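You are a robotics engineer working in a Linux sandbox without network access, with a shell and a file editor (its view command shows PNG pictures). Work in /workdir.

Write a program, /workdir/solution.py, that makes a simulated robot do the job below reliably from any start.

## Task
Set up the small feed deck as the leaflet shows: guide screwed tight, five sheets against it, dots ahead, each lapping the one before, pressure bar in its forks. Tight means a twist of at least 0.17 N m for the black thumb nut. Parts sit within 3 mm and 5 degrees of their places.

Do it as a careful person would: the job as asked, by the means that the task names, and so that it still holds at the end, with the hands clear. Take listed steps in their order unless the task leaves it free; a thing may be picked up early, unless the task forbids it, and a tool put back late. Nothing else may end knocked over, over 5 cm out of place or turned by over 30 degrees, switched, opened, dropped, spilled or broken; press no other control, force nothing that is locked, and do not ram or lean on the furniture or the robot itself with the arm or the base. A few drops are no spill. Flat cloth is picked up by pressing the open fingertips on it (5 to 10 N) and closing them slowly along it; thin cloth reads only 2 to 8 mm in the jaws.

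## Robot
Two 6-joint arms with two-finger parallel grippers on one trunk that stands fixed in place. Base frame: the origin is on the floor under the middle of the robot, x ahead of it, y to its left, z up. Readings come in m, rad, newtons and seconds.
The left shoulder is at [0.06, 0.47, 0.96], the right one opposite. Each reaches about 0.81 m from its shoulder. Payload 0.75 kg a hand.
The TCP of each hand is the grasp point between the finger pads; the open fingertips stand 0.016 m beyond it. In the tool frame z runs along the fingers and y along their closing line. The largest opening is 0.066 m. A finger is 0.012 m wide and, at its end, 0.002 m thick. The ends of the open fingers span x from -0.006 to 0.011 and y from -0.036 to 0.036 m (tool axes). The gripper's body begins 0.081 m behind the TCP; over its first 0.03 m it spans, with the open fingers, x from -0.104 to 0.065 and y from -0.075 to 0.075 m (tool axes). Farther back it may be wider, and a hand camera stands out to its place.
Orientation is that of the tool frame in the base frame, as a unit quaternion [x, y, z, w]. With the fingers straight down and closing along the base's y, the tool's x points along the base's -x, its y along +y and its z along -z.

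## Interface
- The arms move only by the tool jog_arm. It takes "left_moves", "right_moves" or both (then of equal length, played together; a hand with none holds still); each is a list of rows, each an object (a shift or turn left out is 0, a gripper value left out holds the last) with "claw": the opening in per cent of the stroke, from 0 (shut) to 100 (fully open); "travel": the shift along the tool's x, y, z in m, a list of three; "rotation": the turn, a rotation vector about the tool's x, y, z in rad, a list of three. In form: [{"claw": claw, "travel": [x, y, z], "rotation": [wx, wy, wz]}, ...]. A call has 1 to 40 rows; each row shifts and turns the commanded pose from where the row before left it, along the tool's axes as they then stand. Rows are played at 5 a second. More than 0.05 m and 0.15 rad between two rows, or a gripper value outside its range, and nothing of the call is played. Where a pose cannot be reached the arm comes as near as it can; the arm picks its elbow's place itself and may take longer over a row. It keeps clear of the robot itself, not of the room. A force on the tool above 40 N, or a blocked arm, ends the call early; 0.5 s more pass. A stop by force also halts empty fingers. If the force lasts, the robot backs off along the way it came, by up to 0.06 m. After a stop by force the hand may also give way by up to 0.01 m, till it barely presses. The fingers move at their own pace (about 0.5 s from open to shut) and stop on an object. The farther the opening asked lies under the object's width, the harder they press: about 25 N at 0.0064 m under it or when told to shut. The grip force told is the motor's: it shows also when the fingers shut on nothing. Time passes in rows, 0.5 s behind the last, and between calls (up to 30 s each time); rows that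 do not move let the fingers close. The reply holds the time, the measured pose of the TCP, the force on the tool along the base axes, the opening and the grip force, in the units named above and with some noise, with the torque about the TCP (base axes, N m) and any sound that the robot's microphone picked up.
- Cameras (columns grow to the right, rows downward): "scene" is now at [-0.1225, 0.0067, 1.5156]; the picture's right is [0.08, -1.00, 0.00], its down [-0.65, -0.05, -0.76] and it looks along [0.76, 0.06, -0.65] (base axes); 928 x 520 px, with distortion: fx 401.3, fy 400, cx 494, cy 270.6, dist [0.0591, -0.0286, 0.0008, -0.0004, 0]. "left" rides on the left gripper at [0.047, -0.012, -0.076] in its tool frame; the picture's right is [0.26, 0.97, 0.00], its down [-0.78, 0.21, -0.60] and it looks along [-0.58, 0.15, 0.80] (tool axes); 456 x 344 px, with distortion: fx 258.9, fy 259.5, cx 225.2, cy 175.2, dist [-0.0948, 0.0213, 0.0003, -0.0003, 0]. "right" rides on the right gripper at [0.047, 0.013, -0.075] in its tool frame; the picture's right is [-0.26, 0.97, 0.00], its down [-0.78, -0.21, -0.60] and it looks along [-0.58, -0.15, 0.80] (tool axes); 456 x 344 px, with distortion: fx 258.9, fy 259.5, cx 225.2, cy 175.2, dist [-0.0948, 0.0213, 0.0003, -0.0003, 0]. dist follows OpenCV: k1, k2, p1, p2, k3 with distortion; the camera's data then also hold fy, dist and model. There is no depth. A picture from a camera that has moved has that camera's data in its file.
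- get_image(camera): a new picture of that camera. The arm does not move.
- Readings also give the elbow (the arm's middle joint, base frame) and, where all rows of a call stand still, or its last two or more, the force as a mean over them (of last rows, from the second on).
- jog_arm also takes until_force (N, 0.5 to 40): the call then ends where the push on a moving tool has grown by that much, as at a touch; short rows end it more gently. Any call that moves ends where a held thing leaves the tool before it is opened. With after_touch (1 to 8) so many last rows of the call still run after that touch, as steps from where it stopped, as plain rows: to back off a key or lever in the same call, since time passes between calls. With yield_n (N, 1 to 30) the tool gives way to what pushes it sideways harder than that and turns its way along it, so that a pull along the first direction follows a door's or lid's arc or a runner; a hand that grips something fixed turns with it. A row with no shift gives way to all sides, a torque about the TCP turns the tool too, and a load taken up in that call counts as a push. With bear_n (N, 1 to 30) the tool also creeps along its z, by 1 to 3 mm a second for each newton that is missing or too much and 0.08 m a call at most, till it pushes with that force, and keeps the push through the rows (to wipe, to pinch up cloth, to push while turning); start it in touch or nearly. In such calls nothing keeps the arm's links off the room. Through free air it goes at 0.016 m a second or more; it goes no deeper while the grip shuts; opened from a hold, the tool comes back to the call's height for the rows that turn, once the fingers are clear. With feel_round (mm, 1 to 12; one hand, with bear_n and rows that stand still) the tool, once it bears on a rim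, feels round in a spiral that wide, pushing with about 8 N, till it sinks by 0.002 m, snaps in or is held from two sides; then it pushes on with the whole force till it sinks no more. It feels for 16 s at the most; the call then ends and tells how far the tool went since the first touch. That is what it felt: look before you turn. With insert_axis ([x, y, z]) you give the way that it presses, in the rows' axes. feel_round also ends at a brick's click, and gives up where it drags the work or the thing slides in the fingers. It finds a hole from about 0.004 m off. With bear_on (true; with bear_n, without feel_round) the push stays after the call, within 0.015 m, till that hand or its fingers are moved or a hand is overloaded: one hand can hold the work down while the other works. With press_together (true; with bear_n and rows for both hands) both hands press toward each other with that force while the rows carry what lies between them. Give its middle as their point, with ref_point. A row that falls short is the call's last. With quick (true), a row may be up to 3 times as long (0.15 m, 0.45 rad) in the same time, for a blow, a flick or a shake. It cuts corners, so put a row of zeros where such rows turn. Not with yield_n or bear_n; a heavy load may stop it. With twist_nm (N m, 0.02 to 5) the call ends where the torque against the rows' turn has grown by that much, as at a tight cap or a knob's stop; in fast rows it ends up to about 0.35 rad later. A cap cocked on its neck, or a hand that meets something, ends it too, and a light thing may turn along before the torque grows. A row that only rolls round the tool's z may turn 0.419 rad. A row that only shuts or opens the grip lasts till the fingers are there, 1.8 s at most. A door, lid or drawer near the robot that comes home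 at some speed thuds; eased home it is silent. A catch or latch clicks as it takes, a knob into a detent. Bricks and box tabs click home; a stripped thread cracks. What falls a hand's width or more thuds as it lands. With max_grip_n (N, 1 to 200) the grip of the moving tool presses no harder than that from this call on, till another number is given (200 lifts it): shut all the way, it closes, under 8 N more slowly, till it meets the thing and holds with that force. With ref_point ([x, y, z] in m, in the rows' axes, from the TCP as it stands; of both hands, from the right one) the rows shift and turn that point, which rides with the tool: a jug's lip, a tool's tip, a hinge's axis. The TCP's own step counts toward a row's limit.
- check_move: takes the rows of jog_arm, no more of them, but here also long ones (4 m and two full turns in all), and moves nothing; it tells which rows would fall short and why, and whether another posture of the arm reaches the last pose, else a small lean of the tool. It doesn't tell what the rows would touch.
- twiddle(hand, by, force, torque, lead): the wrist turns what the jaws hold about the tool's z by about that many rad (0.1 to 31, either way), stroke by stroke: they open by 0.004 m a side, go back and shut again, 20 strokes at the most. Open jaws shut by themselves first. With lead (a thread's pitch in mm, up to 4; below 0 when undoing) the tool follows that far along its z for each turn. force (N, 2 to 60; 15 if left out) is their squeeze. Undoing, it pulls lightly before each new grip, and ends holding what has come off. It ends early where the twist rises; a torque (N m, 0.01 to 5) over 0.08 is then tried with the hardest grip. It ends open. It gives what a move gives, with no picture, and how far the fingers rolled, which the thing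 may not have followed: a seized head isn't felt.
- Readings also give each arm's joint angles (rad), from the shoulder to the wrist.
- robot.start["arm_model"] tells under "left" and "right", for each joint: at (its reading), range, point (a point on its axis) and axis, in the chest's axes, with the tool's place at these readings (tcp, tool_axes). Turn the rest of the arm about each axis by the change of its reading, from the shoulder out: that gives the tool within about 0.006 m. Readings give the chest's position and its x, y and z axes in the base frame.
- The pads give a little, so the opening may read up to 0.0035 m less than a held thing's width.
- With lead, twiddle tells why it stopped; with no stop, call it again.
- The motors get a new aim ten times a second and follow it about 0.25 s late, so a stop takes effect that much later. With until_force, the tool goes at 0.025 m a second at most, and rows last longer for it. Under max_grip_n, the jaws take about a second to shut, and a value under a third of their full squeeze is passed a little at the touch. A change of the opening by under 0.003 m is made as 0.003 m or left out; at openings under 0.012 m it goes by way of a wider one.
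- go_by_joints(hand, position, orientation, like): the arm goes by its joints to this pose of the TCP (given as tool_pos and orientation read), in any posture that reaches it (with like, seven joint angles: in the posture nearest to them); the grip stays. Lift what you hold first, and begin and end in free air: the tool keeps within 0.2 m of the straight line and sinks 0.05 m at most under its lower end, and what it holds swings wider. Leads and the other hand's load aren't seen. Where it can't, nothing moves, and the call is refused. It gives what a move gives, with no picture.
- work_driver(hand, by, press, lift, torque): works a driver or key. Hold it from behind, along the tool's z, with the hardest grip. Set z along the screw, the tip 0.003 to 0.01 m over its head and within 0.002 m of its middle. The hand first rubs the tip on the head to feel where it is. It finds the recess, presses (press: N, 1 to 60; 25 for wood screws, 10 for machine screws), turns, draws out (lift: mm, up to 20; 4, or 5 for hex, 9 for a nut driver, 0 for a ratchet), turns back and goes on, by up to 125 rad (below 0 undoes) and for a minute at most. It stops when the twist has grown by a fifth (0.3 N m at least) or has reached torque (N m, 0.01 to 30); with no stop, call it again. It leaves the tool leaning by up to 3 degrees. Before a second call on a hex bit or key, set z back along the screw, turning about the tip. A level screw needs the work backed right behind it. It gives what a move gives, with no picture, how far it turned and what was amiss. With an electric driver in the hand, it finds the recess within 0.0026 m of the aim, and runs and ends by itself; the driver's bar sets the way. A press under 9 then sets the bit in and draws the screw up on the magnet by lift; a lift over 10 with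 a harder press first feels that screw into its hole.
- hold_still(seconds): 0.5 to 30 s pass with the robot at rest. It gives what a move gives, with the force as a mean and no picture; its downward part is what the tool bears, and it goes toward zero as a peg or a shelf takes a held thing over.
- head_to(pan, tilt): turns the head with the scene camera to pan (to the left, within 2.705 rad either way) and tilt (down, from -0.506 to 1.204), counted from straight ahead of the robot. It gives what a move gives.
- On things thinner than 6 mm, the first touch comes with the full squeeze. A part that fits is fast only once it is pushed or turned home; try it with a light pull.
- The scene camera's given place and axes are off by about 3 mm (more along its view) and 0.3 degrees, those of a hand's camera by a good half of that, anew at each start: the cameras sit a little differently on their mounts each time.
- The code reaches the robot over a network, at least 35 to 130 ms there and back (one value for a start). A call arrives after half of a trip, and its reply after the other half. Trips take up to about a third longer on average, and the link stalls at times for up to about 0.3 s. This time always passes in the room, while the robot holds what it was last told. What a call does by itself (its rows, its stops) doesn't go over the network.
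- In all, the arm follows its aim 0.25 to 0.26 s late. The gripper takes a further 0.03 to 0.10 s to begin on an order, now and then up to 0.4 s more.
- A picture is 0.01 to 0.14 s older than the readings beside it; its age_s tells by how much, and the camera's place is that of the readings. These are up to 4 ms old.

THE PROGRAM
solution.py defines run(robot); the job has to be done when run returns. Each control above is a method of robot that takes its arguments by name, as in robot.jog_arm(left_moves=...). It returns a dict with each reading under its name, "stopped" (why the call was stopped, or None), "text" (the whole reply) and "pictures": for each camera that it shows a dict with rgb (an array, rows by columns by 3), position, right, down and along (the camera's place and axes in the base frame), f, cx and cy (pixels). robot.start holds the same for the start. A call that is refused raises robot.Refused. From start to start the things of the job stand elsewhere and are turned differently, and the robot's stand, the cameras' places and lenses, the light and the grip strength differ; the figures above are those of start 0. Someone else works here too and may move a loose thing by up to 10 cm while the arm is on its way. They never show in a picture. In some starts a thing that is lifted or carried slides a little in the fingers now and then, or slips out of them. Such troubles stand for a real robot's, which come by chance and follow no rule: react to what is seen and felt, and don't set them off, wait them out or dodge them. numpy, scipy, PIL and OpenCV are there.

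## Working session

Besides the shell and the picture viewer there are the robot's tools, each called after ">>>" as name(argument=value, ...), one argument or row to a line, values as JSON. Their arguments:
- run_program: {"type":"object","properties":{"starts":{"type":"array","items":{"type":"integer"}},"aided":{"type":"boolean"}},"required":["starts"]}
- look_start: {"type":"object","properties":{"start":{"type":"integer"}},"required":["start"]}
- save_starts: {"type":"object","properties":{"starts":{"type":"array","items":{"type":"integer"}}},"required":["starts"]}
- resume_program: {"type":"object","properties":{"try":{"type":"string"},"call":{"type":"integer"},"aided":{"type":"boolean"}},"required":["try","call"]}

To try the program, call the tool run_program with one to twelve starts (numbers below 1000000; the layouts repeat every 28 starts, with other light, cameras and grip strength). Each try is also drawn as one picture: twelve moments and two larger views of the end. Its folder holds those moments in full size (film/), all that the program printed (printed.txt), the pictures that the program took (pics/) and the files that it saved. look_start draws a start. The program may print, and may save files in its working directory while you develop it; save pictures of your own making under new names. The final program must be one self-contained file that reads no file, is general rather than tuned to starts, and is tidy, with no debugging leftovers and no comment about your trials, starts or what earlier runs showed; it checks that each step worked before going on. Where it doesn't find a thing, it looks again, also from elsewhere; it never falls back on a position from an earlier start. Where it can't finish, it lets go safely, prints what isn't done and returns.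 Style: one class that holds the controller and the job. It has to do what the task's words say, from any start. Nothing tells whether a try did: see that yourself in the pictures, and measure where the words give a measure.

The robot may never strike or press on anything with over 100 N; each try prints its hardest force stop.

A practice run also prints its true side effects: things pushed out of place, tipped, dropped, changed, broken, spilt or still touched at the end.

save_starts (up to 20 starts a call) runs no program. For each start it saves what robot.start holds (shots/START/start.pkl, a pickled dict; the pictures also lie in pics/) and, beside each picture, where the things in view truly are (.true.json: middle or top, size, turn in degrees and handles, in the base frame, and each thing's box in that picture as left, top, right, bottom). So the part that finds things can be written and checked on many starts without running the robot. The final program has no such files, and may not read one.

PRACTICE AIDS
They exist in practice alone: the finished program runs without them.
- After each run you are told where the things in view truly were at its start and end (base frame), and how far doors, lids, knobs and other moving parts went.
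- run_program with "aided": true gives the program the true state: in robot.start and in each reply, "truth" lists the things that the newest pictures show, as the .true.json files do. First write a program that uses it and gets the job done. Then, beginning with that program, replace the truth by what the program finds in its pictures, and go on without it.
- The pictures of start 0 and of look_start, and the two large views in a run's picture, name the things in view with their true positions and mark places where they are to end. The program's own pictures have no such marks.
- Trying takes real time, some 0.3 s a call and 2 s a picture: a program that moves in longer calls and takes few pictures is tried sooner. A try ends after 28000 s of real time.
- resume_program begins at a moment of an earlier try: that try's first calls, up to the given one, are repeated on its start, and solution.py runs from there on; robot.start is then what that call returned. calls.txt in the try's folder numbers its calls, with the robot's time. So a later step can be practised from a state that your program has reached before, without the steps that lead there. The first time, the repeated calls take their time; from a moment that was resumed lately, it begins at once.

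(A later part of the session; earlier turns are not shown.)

>>> run_program(
  starts=[12,15,3,21,23,6],
  aided=true,
)

```text
start 12: the program ran to its end; ended at 1797 s after 934 calls; force stops 0; side effects: none; picture: runs/076_start12/film.png
truly, at the start (base frame, m): small feed deck middle [0.575, -0.1, 0.774], turned -89.0 degrees; aluminium guide middle [0.572, -0.295, 0.746], turned -89.0 degrees; small tag sheet middle [0.509, 0.089, 0.746], turned 3.0 degrees; small tag sheet middle [0.508, 0.173, 0.746], turned 0.0 degrees; small tag sheet middle [0.507, 0.257, 0.746], turned 2.0 degrees; small tag sheet middle [0.688, 0.149, 0.746], turned -1.0 degrees; small tag sheet middle [0.687, 0.233, 0.746], turned 2.0 degrees; pressure bar middle [0.604, -0.449, 0.758], turned 1.0 degrees; black thumb nut middle [0.426, -0.425, 0.743], turned -171.0 degrees; black thumb nut middle [0.556, -0.396, 0.743], turned -51.0 degrees
truly, at the end (base frame, m): small feed deck middle [0.576, -0.1, 0.774], turned -89.0 degrees; aluminium guide middle [0.577, -0.022, 0.782], turned -89.0 degrees; small tag sheet middle [0.509, 0.089, 0.746], turned 3.0 degrees; small tag sheet middle [0.623, -0.132, 0.778], turned -89.0 degrees; small tag sheet middle [0.507, 0.257, 0.746], turned 2.0 degrees; small tag sheet middle [0.688, 0.149, 0.746], turned -1.0 degrees; small tag sheet middle [0.677, -0.131, 0.778], turned -89.0 degrees; pressure bar middle [0.604, -0.449, 0.758], turned 1.0 degrees; black thumb nut middle [0.497, -0.011, 0.782], turned 119.0 degrees; black thumb nut middle [0.622, -0.01, 0.782], turned 149.0 degrees; folded red t-shirt middle [0.531, -0.625, 0.761], turned -89.0 degrees; folded red t-shirt middle [0.53, -0.633, 0.74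], turned -91.0 degrees
nut [-56. -39.  48. -26.  90.]
   step 2 OK s 54
nut [-85. -34.  43. 101. 180.]
   step 4 OK s 75
sheet 0 [-13.  -3.   0.   4.   0.]
   step 6 OK >>> 70
sheet 1 [ -1. -11.   2.  -1.   3.]
   step 7 FAILED >>l///////////P///////////P/??//??//?? 153
g. n. n. b[-83,-349,-44] s[1,-2,0] s[-8,-2,-2] s[37,-2,-2] s[82,-2,-2] s[127,-2,-2]
calls 934 pictures 114 cpu 380 t 1797

start 15: the program ran to its end; ended at 1819 s after 551 calls; force stops 0; side effects: none; picture: runs/076_start15/film.png
truly, at the start (base frame, m): small feed deck middle [0.377, 0.05, 0.774], turned -90.0 degrees; aluminium guide middle [0.372, -0.145, 0.746], turned -90.0 degrees; small tag sheet middle [0.312, 0.24, 0.746], turned 2.0 degrees; small tag sheet middle [0.312, 0.324, 0.746], turned -1.0 degrees; small tag sheet middle [0.312, 0.408, 0.746], turned 1.0 degrees; small tag sheet middle [0.492, 0.298, 0.746], turned -2.0 degrees; small tag sheet middle [0.492, 0.382, 0.746], turned 1.0 degrees; pressure bar middle [0.402, -0.299, 0.758], turned 0.0 degrees; black thumb nut middle [0.455, -0.213, 0.743], turned -162.0 degrees; black thumb nut middle [0.213, -0.151, 0.743], turned 168.0 degrees; feed deck board middle [0.482, 0.05, 0.742], turned -90.0 degrees; feed deck leaflet middle [0.658, 0.05, 0.869], turned -90.0 degrees
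truly, at the end (base frame, m): small feed deck middle [0.377, 0.05, 0.774], turned -90.0 degrees; aluminium guide middle [0.379, 0.128, 0.782], turned -90.0 degrees; small tag sheet middle [0.312, 0.24, 0.746], turned 2.0 degrees; small tag sheet middle [0.312, 0.324, 0.746], turned -1.0 degrees; small tag sheet middle [0.312, 0.408, 0.746], turned 1.0 degrees; small tag sheet middle [0.492, 0.298, 0.746], turned -2.0 degrees; small tag sheet middle [0.492, 0.382, 0.746], turned 1.0 degrees; pressure bar middle [0.402, -0.299, 0.758], turned 0.0 degrees; black thumb nut middle [0.424, 0.14, 0.782], turned 99.0 degrees; black thumb nut middle [0.296, 0.16, 0.784], turned 150.0 degrees; folded red t-shirt middle [0.381, -0.475, 0.761], turned -89.0 degrees; folded red t-shirt middle [0.38, -0.483, 0.74], turned -91.0 degrees
nut [-108. -186.   13.  157.   90.]
   step 2 OK u 99
nut [ -19. -141.   11. -128.   48.]
   step 4 FAILED FFFFwnFF 270
g. n. n[-3,20,2] b[-83,-349,-44] s[-165,220,-32] s[-120,220,-34] s[-75,220,-34] s[-30,220,-34] s[15,220,-34]
calls 551 pictures 170 cpu 856 t 1819

start 3: the program ran to its end; ended at 3076 s after 1084 calls; force stops 2, the hardest at 44 N; side effects: none; picture: runs/076_start3/film.png
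truly, at the start (base frame, m): small feed deck middle [0.527, -0.15, 0.774], turned -90.0 degrees; aluminium guide middle [0.522, -0.345, 0.746], turned -90.0 degrees; small tag sheet middle [0.462, 0.04, 0.746], turned 2.0 degrees; small tag sheet middle [0.462, 0.124, 0.746], turned -1.0 degrees; small tag sheet middle [0.462, 0.208, 0.746], turned 1.0 degrees; small tag sheet middle [0.642, 0.098, 0.746], turned -2.0 degrees; small tag sheet middle [0.642, 0.182, 0.746], turned 1.0 degrees; pressure bar middle [0.552, -0.499, 0.758], turned 0.0 degrees; black thumb nut middle [0.604, -0.41, 0.743], turned 167.0 degrees; black thumb nut middle [0.645, -0.42, 0.743], turned 179.0 degrees; feed deck board middle [0.632, -0.15, 0.742], turned -90.0 degrees
truly, at the end (base frame, m): small feed deck middle [0.528, -0.149, 0.774], turned -90.0 degrees; aluminium guide middle [0.53, -0.07, 0.782], turned -90.0 degrees; small tag sheet middle [0.629, -0.178, 0.778], turned -90.0 degrees; small tag sheet middle [0.463, 0.125, 0.746], turned -1.0 degrees; small tag sheet middle [0.463, 0.209, 0.746], turned 1.0 degrees; small tag sheet middle [0.56, -0.183, 0.778], turned -101.0 degrees; small tag sheet middle [0.538, -0.179, 0.781], turned -90.0 degrees; pressure bar middle [0.553, -0.498, 0.758], turned 0.0 degrees; black thumb nut middle [0.45, -0.06, 0.782], turned -164.0 degrees; black thumb nut middle [0.575, -0.059, 0.782], turned -128.0 degrees; folded red t-shirt middle [0.531, -0.675, 0.761], turned -89.0 degrees; folded red t-shirt middle [0.53, -0.683, 0.74], turned -91.0 degrees
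   step 1 OK w 47
nut [ -12. -265.    7.   89.    0.]
   step 2 OK s 52
nut [-46.  12.  48. -64.  26.]
   step 4 OK wF 102
sheet 0 [-13.   0.   0.  -4.   0.]
   step 6 OK X>>>> 112
setup the sheet slipped out of the fingers
   step 7 OK ssL 87
sheet 2 [-15.  -2.   0.  -4.   0.]
   step 8 FAILED />P>/l/XsLnFFFFFF 309
g. n. n. b[-82,-349,-44] s. s[-23,-4,-2] s. s[45,0,1] s[90,0,1]
calls 1084 pictures 249 cpu 1815 t 3076

start 21: the program ran to its end; ended at 2347 s after 941 calls; force stops 14, the hardest at 59 N; side effects: none; picture: runs/076_start21/film.png
truly, at the start (base frame, m): small feed deck middle [0.482, 0.057, 0.774], turned -91.0 degrees; aluminium guide middle [0.473, -0.138, 0.746], turned -91.0 degrees; small tag sheet middle [0.42, 0.248, 0.746], turned 1.0 degrees; small tag sheet middle [0.421, 0.332, 0.746], turned -2.0 degrees; small tag sheet middle [0.423, 0.416, 0.746], turned 0.0 degrees; small tag sheet middle [0.601, 0.303, 0.746], turned -3.0 degrees; small tag sheet middle [0.602, 0.387, 0.746], turned 0.0 degrees; pressure bar middle [0.501, -0.292, 0.758], turned -1.0 degrees; black thumb nut middle [0.638, -0.233, 0.743], turned -155.0 degrees; black thumb nut middle [0.379, -0.228, 0.743], turned -43.0 degrees; feed deck board middle [0.587, 0.055, 0.742], turned -91.0 degrees; feed deck leaflet middle [0.762, 0.053, 0.869], turned -91.0 degrees
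truly, at the end (base frame, m): small feed deck middle [0.481, 0.057, 0.774], turned -91.0 degrees; aluminium guide middle [0.484, 0.136, 0.782], turned -91.0 degrees; small tag sheet middle [0.388, 0.024, 0.778], turned -90.0 degrees; small tag sheet middle [0.489, 0.026, 0.78], turned -91.0 degrees; small tag sheet middle [0.446, 0.027, 0.78], turned -91.0 degrees; small tag sheet middle [0.582, 0.027, 0.778], turned -91.0 degrees; small tag sheet middle [0.534, 0.027, 0.78], turned -91.0 degrees; pressure bar middle [0.501, -0.292, 0.758], turned -1.0 degrees; black thumb nut middle [0.405, 0.148, 0.782], turned 130.0 degrees; black thumb nut middle [0.53, 0.147, 0.782], turned -135.0 degrees; folded red t-shirt middle [0.481, -0.475, 0.761], turned -89.0 degrees; folded red t-shirt middle [0.48, -0.483, 0.74], turned -91.0 degrees
nut [  10. -188.    7.  180.    0.]
   step 2 OK  55
nut [  65. -234.    7.  136.    0.]
   step 4 OK  31
sheet 0 [-13.  -1.   0.   3.   0.]
   step 6 OK >> 52
sheet 1 [-14. -10.   0.   3.   0.]
   step 7 OK />PL 78
sheet 2 [-8. -5.  2.  4.  3.]
   step 8 OK L 32
sheet 3 [-2. -3.  2. -1.  3.]
   step 9 OK >>>>l>> 148
sheet 4 [-13.  -6.   0.   1.   0.]
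   step 10 FAILED //////X//////X//////X//////X//////X//////X//////X//////X//////X//////X//////X//////X//////X//////X 181
g. n. n. b[-81,-349,-44] s[1,2,0] s[-2,1,0] s[-1,-1,0] s. s[-12,-5,-2]
calls 941 pictures 161 cpu 798 t 2347

start 23: the program ran to its end; ended at 1189 s after 478 calls; force stops 0; side effects: none; picture: runs/076_start23/film.png
truly, at the start (base frame, m): small feed deck middle [0.527, -0.05, 0.774], turned -90.0 degrees; aluminium guide middle [0.522, -0.245, 0.746], turned -90.0 degrees; small tag sheet middle [0.462, 0.14, 0.746], turned 2.0 degrees; small tag sheet middle [0.462, 0.224, 0.746], turned -1.0 degrees; small tag sheet middle [0.462, 0.308, 0.746], turned 1.0 degrees; small tag sheet middle [0.642, 0.198, 0.746], turned -2.0 degrees; small tag sheet middle [0.642, 0.282, 0.746], turned 1.0 degrees; pressure bar middle [0.552, -0.399, 0.758], turned 0.0 degrees; black thumb nut middle [0.369, -0.262, 0.743], turned 38.0 degrees; black thumb nut middle [0.494, -0.328, 0.743], turned 109.0 degrees; feed deck board middle [0.632, -0.05, 0.742], turned -90.0 degrees
truly, at the end (base frame, m): small feed deck middle [0.527, -0.05, 0.774], turned -90.0 degrees; aluminium guide middle [0.529, 0.028, 0.782], turned -89.0 degrees; small tag sheet middle [0.462, 0.14, 0.746], turned 2.0 degrees; small tag sheet middle [0.462, 0.224, 0.746], turned -1.0 degrees; small tag sheet middle [0.462, 0.308, 0.746], turned 1.0 degrees; small tag sheet middle [0.642, 0.198, 0.746], turned -2.0 degrees; small tag sheet middle [0.642, 0.282, 0.746], turned 1.0 degrees; pressure bar middle [0.552, -0.399, 0.758], turned 0.0 degrees; black thumb nut middle [0.574, 0.04, 0.782], turned 117.0 degrees; black thumb nut middle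 [0.434, -0.157, 0.783], turned -53.0 degrees; folded red t-shirt middle [0.531, -0.575, 0.761], turned -89.0 degrees; folded red t-shirt middle [0.53, -0.583, 0.74], turned -91.0 degrees
nut [ -93. -106.   47.  -53.   32.]
   step 2 OK wwwwbb 145
   step 4 FAILED uwwPwwbww 114
g. n. n[124,0,0] b[-82,-349,-44] s[-165,220,-32] s[-120,220,-34] s[-75,220,-34] s[-30,220,-34] s[15,220,-34]
calls 478 pictures 114 cpu 453 t 1189

start 6: the program ran to its end; ended at 1678 s after 733 calls; force stops 0; side effects: none; picture: runs/076_start6/film.png
truly, at the start (base frame, m): small feed deck middle [0.394, -0.141, 0.774], turned -90.0 degrees; aluminium guide middle [0.389, -0.336, 0.746], turned -90.0 degrees; small tag sheet middle [0.328, 0.048, 0.746], turned 2.0 degrees; small tag sheet middle [0.328, 0.132, 0.746], turned -1.0 degrees; small tag sheet middle [0.328, 0.216, 0.746], turned 1.0 degrees; small tag sheet middle [0.508, 0.107, 0.746], turned -2.0 degrees; small tag sheet middle [0.508, 0.191, 0.746], turned 1.0 degrees; pressure bar middle [0.42, -0.49, 0.758], turned 0.0 degrees; black thumb nut middle [0.252, -0.331, 0.743], turned 13.0 degrees; black thumb nut middle [0.495, -0.43, 0.743], turned -151.0 degrees; feed deck board middle [0.499, -0.141, 0.742], turned -90.0 degrees; feed deck leaflet middle [0.674, -0.141, 0.869], turned -90.0 degrees
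truly, at the end (base frame, m): small feed deck middle [0.394, -0.141, 0.774], turned -90.0 degrees; aluminium guide middle [0.395, -0.062, 0.782], turned -89.0 degrees; small tag sheet middle [0.493, -0.17, 0.778], turned -91.0 degrees; small tag sheet middle [0.359, -0.171, 0.78], turned -90.0 degrees; small tag sheet middle [0.314, -0.171, 0.78], turned -89.0 degrees; small tag sheet middle [0.45, -0.17, 0.78], turned -89.0 degrees; small tag sheet middle [0.403, -0.17, 0.78], turned -90.0 degrees; pressure bar middle [0.501, -0.139, 0.802], turned -90.0 degrees; black thumb nut middle [0.44, -0.051, 0.782], turned -37.0 degrees; black thumb nut middle [0.315, -0.051, 0.782], turned 95.0 degrees; folded red t-shirt middle [0.381, -0.675, 0.761], turned -89.0 degrees; folded red t-shirt middle [0.38, -0.683, 0.74], turned -91.0 degrees
   step 1 OK s 55
setup the nut slipped out of the fingers
   step 2 OK  32
setup the nut is not where it should be
   step 4 OK  55
setup the sheet slipped out of the fingers
   step 6 OK sL 66
sheet 1 [  4. -13.   2.   1.   3.]
   step 7 OK >>X>lL 107
sheet 2 [-18.  -7.   0.   0.   0.]
   step 8 OK L 34
sheet 3 [-11.  -4.   2.  -2.   2.]
   step 9 OK L 37
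setup the sheet slipped out of the fingers
   step 10 OK L 38
g. n. n. b[0,2,0] s. s. s. s. s.
calls 733 pictures 144 cpu 484 t 1678
```

```bash
cd /workdir; show() { awk "/#### step $2 /{f=1} f" runs/076_start$1/trace.txt | grep -v "steer\|held \|  pic \|travel\|settle\|let_go\|free_hands" | cut -c1-210; }; show 21 10 | head -42
```

```text
#### step 10 sheet 5
  [732-732] plan left cost 0.4 staged False grip [  2.    0.   13.5   0.  180.    0. ] end [-80.1  -29.8   47.03   6.53  -6.53 -89.83]
  [734-734] recognise True sheet [-64.16 189.82   8.96   0.03  -0.14   1.88] err [-1.1 -0.9 -0.3  0.   0.1  1.   0.9]
  [732-743] pick 
sheet 4 [-13.  -6.   0.   1.   0.]
== checkpoint s10 at call 753, t 1558
  [757-757] make_out_nut False sheet [-92.79 -34.52  41.1    0.02  -0.03 -89.62] err [ -0.6  -1.   -0.4   0.    0.  -90.  -90.6]
  [757-757] recognise True sheet [-92.76 -35.2   41.31   0.09  -0.25 -89.62] err [ -0.7  -0.4  -0.6   0.    0.2 -90.  -90.6]
  [753-757] search None sheet [-92.76 -35.2   41.31   0.09  -0.25 -89.62] err [ -0.7  -0.4  -0.6   0.    0.2 -90.  -90.6]
  [757-757] lies_at False sheet [-92.76 -35.2   41.31   0.09  -0.25 -89.62] err [ -0.7  -0.4  -0.6   0.    0.2 -90.  -90.6]
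  [757-757] nudge False sheet [-92.76 -35.2   41.31   0.09  -0.25 -89.62] err [ -0.7  -0.4  -0.6   0.    0.2 -90.  -90.6]
  [757-757] plan inf
  [757-757] plan right cost 4.1 staged False grip [ 64.    0.   13.5 180.   -0.    0. ] end [-80.01 -29.8   47.16   2.6   -2.6  -89.97]
  [757-757] shove False sheet [-92.76 -35.2   41.1    0.     0.   -89.62] err [ -0.7  -0.4  -0.4   0.    0.  -90.  -90.6]
  [757-757] plan left cost 0.4 staged False grip [  2.    0.   13.5   0.  180.    0. ] end [-80.1  -29.8   47.03   6.53  -6.53 -89.83]
  [757-757] shove False sheet [-92.76 -35.2   41.1    0.     0.   -89.62] err [ -0.7  -0.4  -0.4   0.    0.  -90.  -90.6]
  [757-757] plan left cost 0.5 staged False grip [ -8.    0.   13.5   0.  180.    0. ] end [-80.1  -29.8   47.03   6.53  -6.53 -89.83]
  [757-757] shove False sheet [-92.76 -35.2   41.1    0.     0.   -89.62] err [ -0.7  -0.4  -0.4   0.    0.  -90.  -90.6]
  [757-757] plan right cost 2.2 staged False grip [ 43.    0.   13.5 180.   -0.    0. ] end [-80.01 -29.8   47.16   2.6   -2.6  -89.97]
  [757-757] shove False sheet [-92.76 -35.2   41.1    0.     0.   -89.62] err [ -0.7  -0.4  -0.4   0.    0.  -90.  -90.6]
  [757-757] plan left cost 0.4 staged False grip [  2.    0.   13.5   0.  180.    0. ] end [-80.1  -29.8   47.03   6.53  -6.53 -89.83]
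  [757-757] shove False sheet [-92.76 -35.2   41.1    0.     0.   -89.62] err [ -0.7  -0.4  -0.4   0.    0.  -90.  -90.6]
  [757-757] plan right cost 0.8 staged False grip [  11.89   -0.     15.71 -176.69    0.     34.35] end [-80.1  -29.8   47.03   6.53  -6.53 -89.83]
  [757-757] shove False sheet [-92.76 -35.2   41.1    0.     0.   -89.62] err [ -0.7  -0.4  -0.4   0.    0.  -90.  -90.6]
  [757-757] plan right cost 1.3 staged False grip [  28.12   -0.     15.02 -179.01    0.     18.82] end [-80.01 -29.8   47.16   2.6   -2.6  -89.97]
   [765] jog_arm stopped: stopped in row 1 (left hand): the force on the tool passed its limit at 56 N (the readings are from after the stop); the commanded pose is now the measured one
  [757-765] shove raised the left arm was stopped: stopped in row 1 (left hand): the force on the tool passed its limit at 56 N (the readings are from after the stop); the commanded pose is now the measured one
  [757-765] work_free raised the left arm was stopped: stopped in row 1 (left hand): the force on the tool passed its limit at 56 N (the readings are from after the stop); the commanded pose is now the measured
Setback: the left arm was stopped: stopped in row 1 (left hand): the force on the tool passed its limit at 56 N (the readings are from after the stop); the commanded pose is now the measured one.
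  [772-772] lies_at False sheet [-92.76 -35.2   41.1    0.     0.   -89.62] err [ -0.7  -0.4  -0.4   0.    0.  -90.  -90.6]
  [772-772] nudge False sheet [-92.76 -35.2   41.1    0.     0.   -89.62] err [ -0.7  -0.4  -0.4   0.    0.  -90.  -90.6]
  [772-772] plan inf
  [772-772] plan right cost 4.1 staged False grip [ 64.    0.   13.5 180.   -0.    0. ] end [-80.01 -29.8   47.16   2.6   -2.6  -89.97]
  [772-772] shove False sheet [-92.76 -35.2   41.1    0.     0.   -89.62] err [ -0.7  -0.4  -0.4   0.    0.  -90.  -90.6]
  [772-772] plan left cost 0.4 staged False grip [  2.    0.   13.5   0.  180.    0. ] end [-80.1  -29.8   47.03   6.53  -6.53 -89.83]
  [772-772] shove False sheet [-92.76 -35.2   41.1    0.     0.   -89.62] err [ -0.7  -0.4  -0.4   0.    0.  -90.  -90.6]
  [772-772] plan left cost 0.5 staged False grip [ -8.    0.   13.5   0.  180.    0. ] end [-80.1  -29.8   47.03   6.53  -6.53 -89.83]
  [772-772] shove False sheet [-92.76 -35.2   41.1    0.     0.   -89.62] err [ -0.7  -0.4  -0.4   0.    0.  -90.  -90.6]
  [772-772] plan right cost 2.2 staged False grip [ 43.    0.   13.5 180.   -0.    0. ] end [-80.01 -29.8   47.16   2.6   -2.6  -89.97]
  [772-772] shove False sheet [-92.76 -35.2   41.1    0.     0.   -89.62] err [ -0.7  -0.4  -0.4   0.    0.  -90.  -90.6]
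  [772-772] plan left cost 0.4 staged False grip [  2.    0.   13.5   0.  180.    0. ] end [-80.1  -29.8   47.03   6.53  -6.53 -89.83]
  [772-772] shove False sheet [-92.76 -35.2   41.1    0.     0.   -89.62] err [ -0.7  -0.4  -0.4   0.    0.  -90.  -90.6]
```

```bash
cd /workdir && show() { awk "/#### step $2 /{f=1} f" runs/076_start$1/trace.txt | grep -v "steer\|held \|  pic \|travel\|settle\|let_go\|free_hands" | cut -c1-190; }; show 12 7 | grep -v "shove False\|plan inf" | head -50
```

```text
#### step 7 sheet 2
  [724-724] plan left cost 10.1 staged True grip [-32.9    0.    15.54   0.   140.     0.  ] end [-100.93  -36.     50.14   11.77  -11.77  -89.44]
  [724-724] plan left cost 9.9 staged True grip [-49.9    0.    15.54   0.   140.     0.  ] end [-100.41  -36.     47.82    7.85   -7.85  -89.75]
  [724-724] plan left cost 9.8 staged True grip [-32.9    0.    15.54   0.   140.     0.  ] end [-100.93  -36.     50.14   11.77  -11.77  -89.44]
  [724-724] plan left cost 9.9 staged True grip [-49.9    0.    15.54   0.   140.     0.  ] end [-100.41  -36.     47.82    7.85   -7.85  -89.75]
  [724-724] plan left cost 9.8 staged True grip [-32.9    0.    15.54   0.   140.     0.  ] end [-100.93  -36.     50.14   11.77  -11.77  -89.44]
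  [727-727] recognise True sheet [-65.6  275.08   8.62  -0.08   0.09  -1.39] err [ 1.4 -1.4  0.1  0.   0.1  0.  -0.8]
  [724-737] pick 
  [750-750] plan right cost 1.6 staged False grip [   3.6    -0.     15.84 -173.03    0.     49.61] end [ 54.45 -29.8   49.36  10.45 -10.45 -89.56]
  [753-753] recognise True sheet [-100.12  -35.86   41.33    0.24    0.01  -89.62] err [ -0.2  -0.1  -0.6   0.    0.2 -89.  -89. ]
  [750-762] pick 
sheet 1 [ -1. -11.   2.  -1.   3.]
== checkpoint s7 at call 774, t 1434
  [778-778] make_out_nut False sheet [ 56.16 -40.1   42.69   2.76  -2.68 -90.77] err [ -1.5  -0.5   0.    3.    3.5 -90.  -90.2]
  [778-778] recognise True sheet [ 54.96 -39.81  42.61   2.7   -2.54 -90.65] err [ -0.3  -0.7   0.1   3.    3.3 -90.  -90.1]
  [774-778] search None sheet [ 54.96 -39.81  42.61   2.7   -2.54 -90.65] err [ -0.3  -0.7   0.1   3.    3.3 -90.  -90.1]
  [780-780] recognise True sheet [ 54.95 -40.02  42.74   2.79  -2.54 -90.66] err [ -0.3  -0.5  -0.    3.    3.4 -90.  -90.1]
  [778-780] lies_at False sheet [ 54.95 -40.02  42.74   2.79  -2.54 -90.66] err [ -0.3  -0.5  -0.    3.    3.4 -90.  -90.1]
  [780-797] shove True sheet [ 54.95 -28.6   42.59   2.59  -2.5  -90.66] err [ -7.2  -3.    0.1   3.    3.2 -85.  -90.1]
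  [799-799] recognise True sheet [ 48.31 -31.31  42.52   2.26  -2.24 -85.97] err [ -0.6  -0.2   0.2   3.    2.9 -85.  -85.4]
  [799-815] shove True sheet [ 48.31 -28.6   42.48   2.24  -2.26 -85.97] err [ -3.5  -1.9  -1.8   0.    2.9 -88.  -85.4]
  [817-817] recognise True sheet [ 45.13 -30.27  41.16   0.11   0.01 -88.38] err [ -0.4  -0.2  -0.5   0.    0.1 -88.  -87.8]
  [780-817] nudge True sheet [ 45.13 -30.27  41.16   0.11   0.01 -88.38] err [ -0.4  -0.2  -0.5   0.    0.1 -88.  -87.8]
  [819-819] recognise True sheet [ 44.95 -30.29  41.2    0.12  -0.03 -88.37] err [ -0.3  -0.2  -0.5   0.    0.1 -88.  -87.8]
  [817-819] lies_at False sheet [ 44.95 -30.29  41.2    0.12  -0.03 -88.37] err [ -0.3  -0.2  -0.5   0.    0.1 -88.  -87.8]
Setback: the sheet does not lie at its place.
  [824-824] recognise True sheet [ 45.12 -30.26  41.13   0.1    0.01 -88.36] err [ -0.4  -0.2  -0.4   0.    0.1 -88.  -87.8]
  [822-824] lies_at False sheet [ 45.12 -30.26  41.13   0.1    0.01 -88.36] err [ -0.4  -0.2  -0.4   0.    0.1 -88.  -87.8]
  [824-824] nudge False sheet [ 45.12 -30.26  41.13   0.1    0.01 -88.36] err [ -0.4  -0.2  -0.4   0.    0.1 -88.  -87.8]
  [824-824] plan right cost 2.0 staged False grip [  14.9    -0.     15.54 -169.14    0.     61.56] end [ 54.9  -29.8   47.03   6.53  -6.53 -89.83]
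  [824-824] plan right cost 2.6 staged False grip [  -5.1    -0.     15.54 -169.14    0.     61.56] end [ 54.45 -29.8   49.36  10.45 -10.45 -89.56]
  [824-824] plan right cost 5.7 staged False grip [  67.89   -0.     15.71 -176.69    0.     34.35] end [ 54.61 -29.8   52.02   6.53  -6.53 -89.83]
  [824-824] plan right cost 1.6 staged False grip [  13.6    -0.     15.84 -173.03    0.     49.61] end [ 54.45 -29.8   49.36  10.45 -10.45 -89.56]
  [824-824] plan right cost 1.6 staged False grip [  13.6    -0.     15.84 -173.03    0.     49.61] end [ 54.45 -29.8   49.36  10.45 -10.45 -89.56]
  [824-824] plan right cost 2.7 staged False grip [  31.6    -0.     15.84 -173.03    0.     49.61] end [ 54.75 -29.8   49.52   6.53  -6.53 -89.83]
  [824-824] plan right cost 1.6 staged False grip [   3.6    -0.     15.84 -173.03    0.     49.61] end [ 54.45 -29.8   49.36  10.45 -10.45 -89.56]
  [824-824] plan right cost 1.6 staged False grip [   3.6    -0.     15.84 -173.03    0.     49.61] end [ 54.45 -29.8   49.36  10.45 -10.45 -89.56]
  [824-824] plan right cost 2.4 staged False grip [  31.6    -0.     15.84 -173.03    0.     49.61] end [ 54.75 -29.8   49.52   6.53  -6.53 -89.83]
  [824-824] plan right cost 1.6 staged False grip [   3.6    -0.     15.84 -173.03    0.     49.61] end [ 54.45 -29.8   49.36  10.45 -10.45 -89.56]
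  [824-824] plan right cost 2.3 staged False grip [  31.6    -0.     15.84 -173.03    0.     49.61] end [ 54.75 -29.8   49.52   6.53  -6.53 -89.83]
  [824-824] work_free None sheet [ 45.12 -30.26  41.1    0.     0.   -88.36] err [ -0.4  -0.2  -0.4   0.    0.  -88.  -87.8]
Setback: no hand can take the sheet to its place.
  [831-831] make_out_nut False sheet [ 46.05 -30.2   41.09  -0.03   0.04 -88.63] err [ -1.4  -0.3  -0.4   0.    0.  -88.  -88. ]
  [831-831] recognise True sheet [ 45.09 -30.25  41.15   0.1    0.01 -88.4 ] err [ -0.4  -0.2  -0.4   0.    0.1 -88.  -87.8]
  [827-831] search None sheet [ 45.09 -30.25  41.15   0.1    0.01 -88.4 ] err [ -0.4  -0.2  -0.4   0.    0.1 -88.  -87.8]
  [833-833] recognise True sheet [ 45.16 -30.32  41.19   0.12  -0.   -88.39] err [ -0.5  -0.1  -0.5   0.    0.1 -88.  -87.8]
  [831-833] lies_at False sheet [ 45.16 -30.32  41.19   0.12  -0.   -88.39] err [ -0.5  -0.1  -0.5   0.    0.1 -88.  -87.8]
  [833-833] plan right cost 2.0 staged False grip [  14.9    -0.     15.54 -169.14    0.     61.56] end [ 54.9  -29.8   47.03   6.53  -6.53 -89.83]
  [833-833] plan right cost 2.6 staged False grip [  -5.1    -0.     15.54 -169.14    0.     61.56] end [ 54.45 -29.8   49.36  10.45 -10.45 -89.56]
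  [833-833] plan right cost 5.7 staged False grip [  67.89   -0.     15.71 -176.69    0.     34.35] end [ 54.61 -29.8   52.02   6.53  -6.53 -89.83]
```

```bash
cd /workdir && ls && wc -l core.py shapes.py arm.py kinds.py job1.py job2.py job3.py main.py && cat build.sh
```

```text
a1.py
a2.py
al.py
arm.py
base.py
bias.py
build.sh
callof.py
cb.pkl
cb.py
cb1.py
ch.py
chk.py
cm.py
core.py
dbg.py
devlib.py
e1.py
e10.py
e11.py
e12.py
e13.py
e14.py
e15.py
e16.py
e17.py
e18.py
e19.py
e2.py
e20.py
e21.py
e22.py
e23.py
e24.py
e25.py
e26.py
e27.py
e28.py
e29.py
e3.py
e30.py
e31.py
e32.py
e33.py
e34.py
e35.py
e36.py
e37.py
e4.py
e5.py
e6.py
e7.py
e8.py
e9.py
ed.py
ends.txt
fa.py
ff.py
fs.py
full.py
g1.py
g2.py
gf.py
hs.py
job1.py
job2.py
job3.py
kinds.py
land.py
land2.py
lg.py
main.py
mont.py
n1.py
nts.py
old
p1.py
p2.py
p3.py
p4.py
p5.py
pics
r163.py
r169.py
rp.py
rp2.py
runs
sb.py
sh.py
shapes.py
shots
show.py
sl.py
sl2.py
solution.py
start0
sv.py
t1.py
t10.pkl
t10.py
t11.py
t2.py
t3.py
t4.py
t5.py
t6.py
t7.py
t8.py
t9.py
top.py
tr.sh
truth.py
tw.pkl
tw.py
unused.py
v
vision.py
wrap.py
zoom.py
   457 core.py
    71 shapes.py
   136 arm.py
   111 kinds.py
   403 job1.py
   541 job2.py
   289 job3.py
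     4 main.py
  2012 total
#!/bin/sh
# usage: build.sh exp.py  (dev build)   |   build.sh (final build)
cd /workdir
cat core.py shapes.py arm.py kinds.py job[0-9].py > vision.py
if [ -n "$1" ]; then cat vision.py devlib.py "$@" > solution.py; else cat vision.py main.py > solution.py; fi
python3 -c "import ast;ast.parse(open('solution.py').read())" && wc -l solution.py
```

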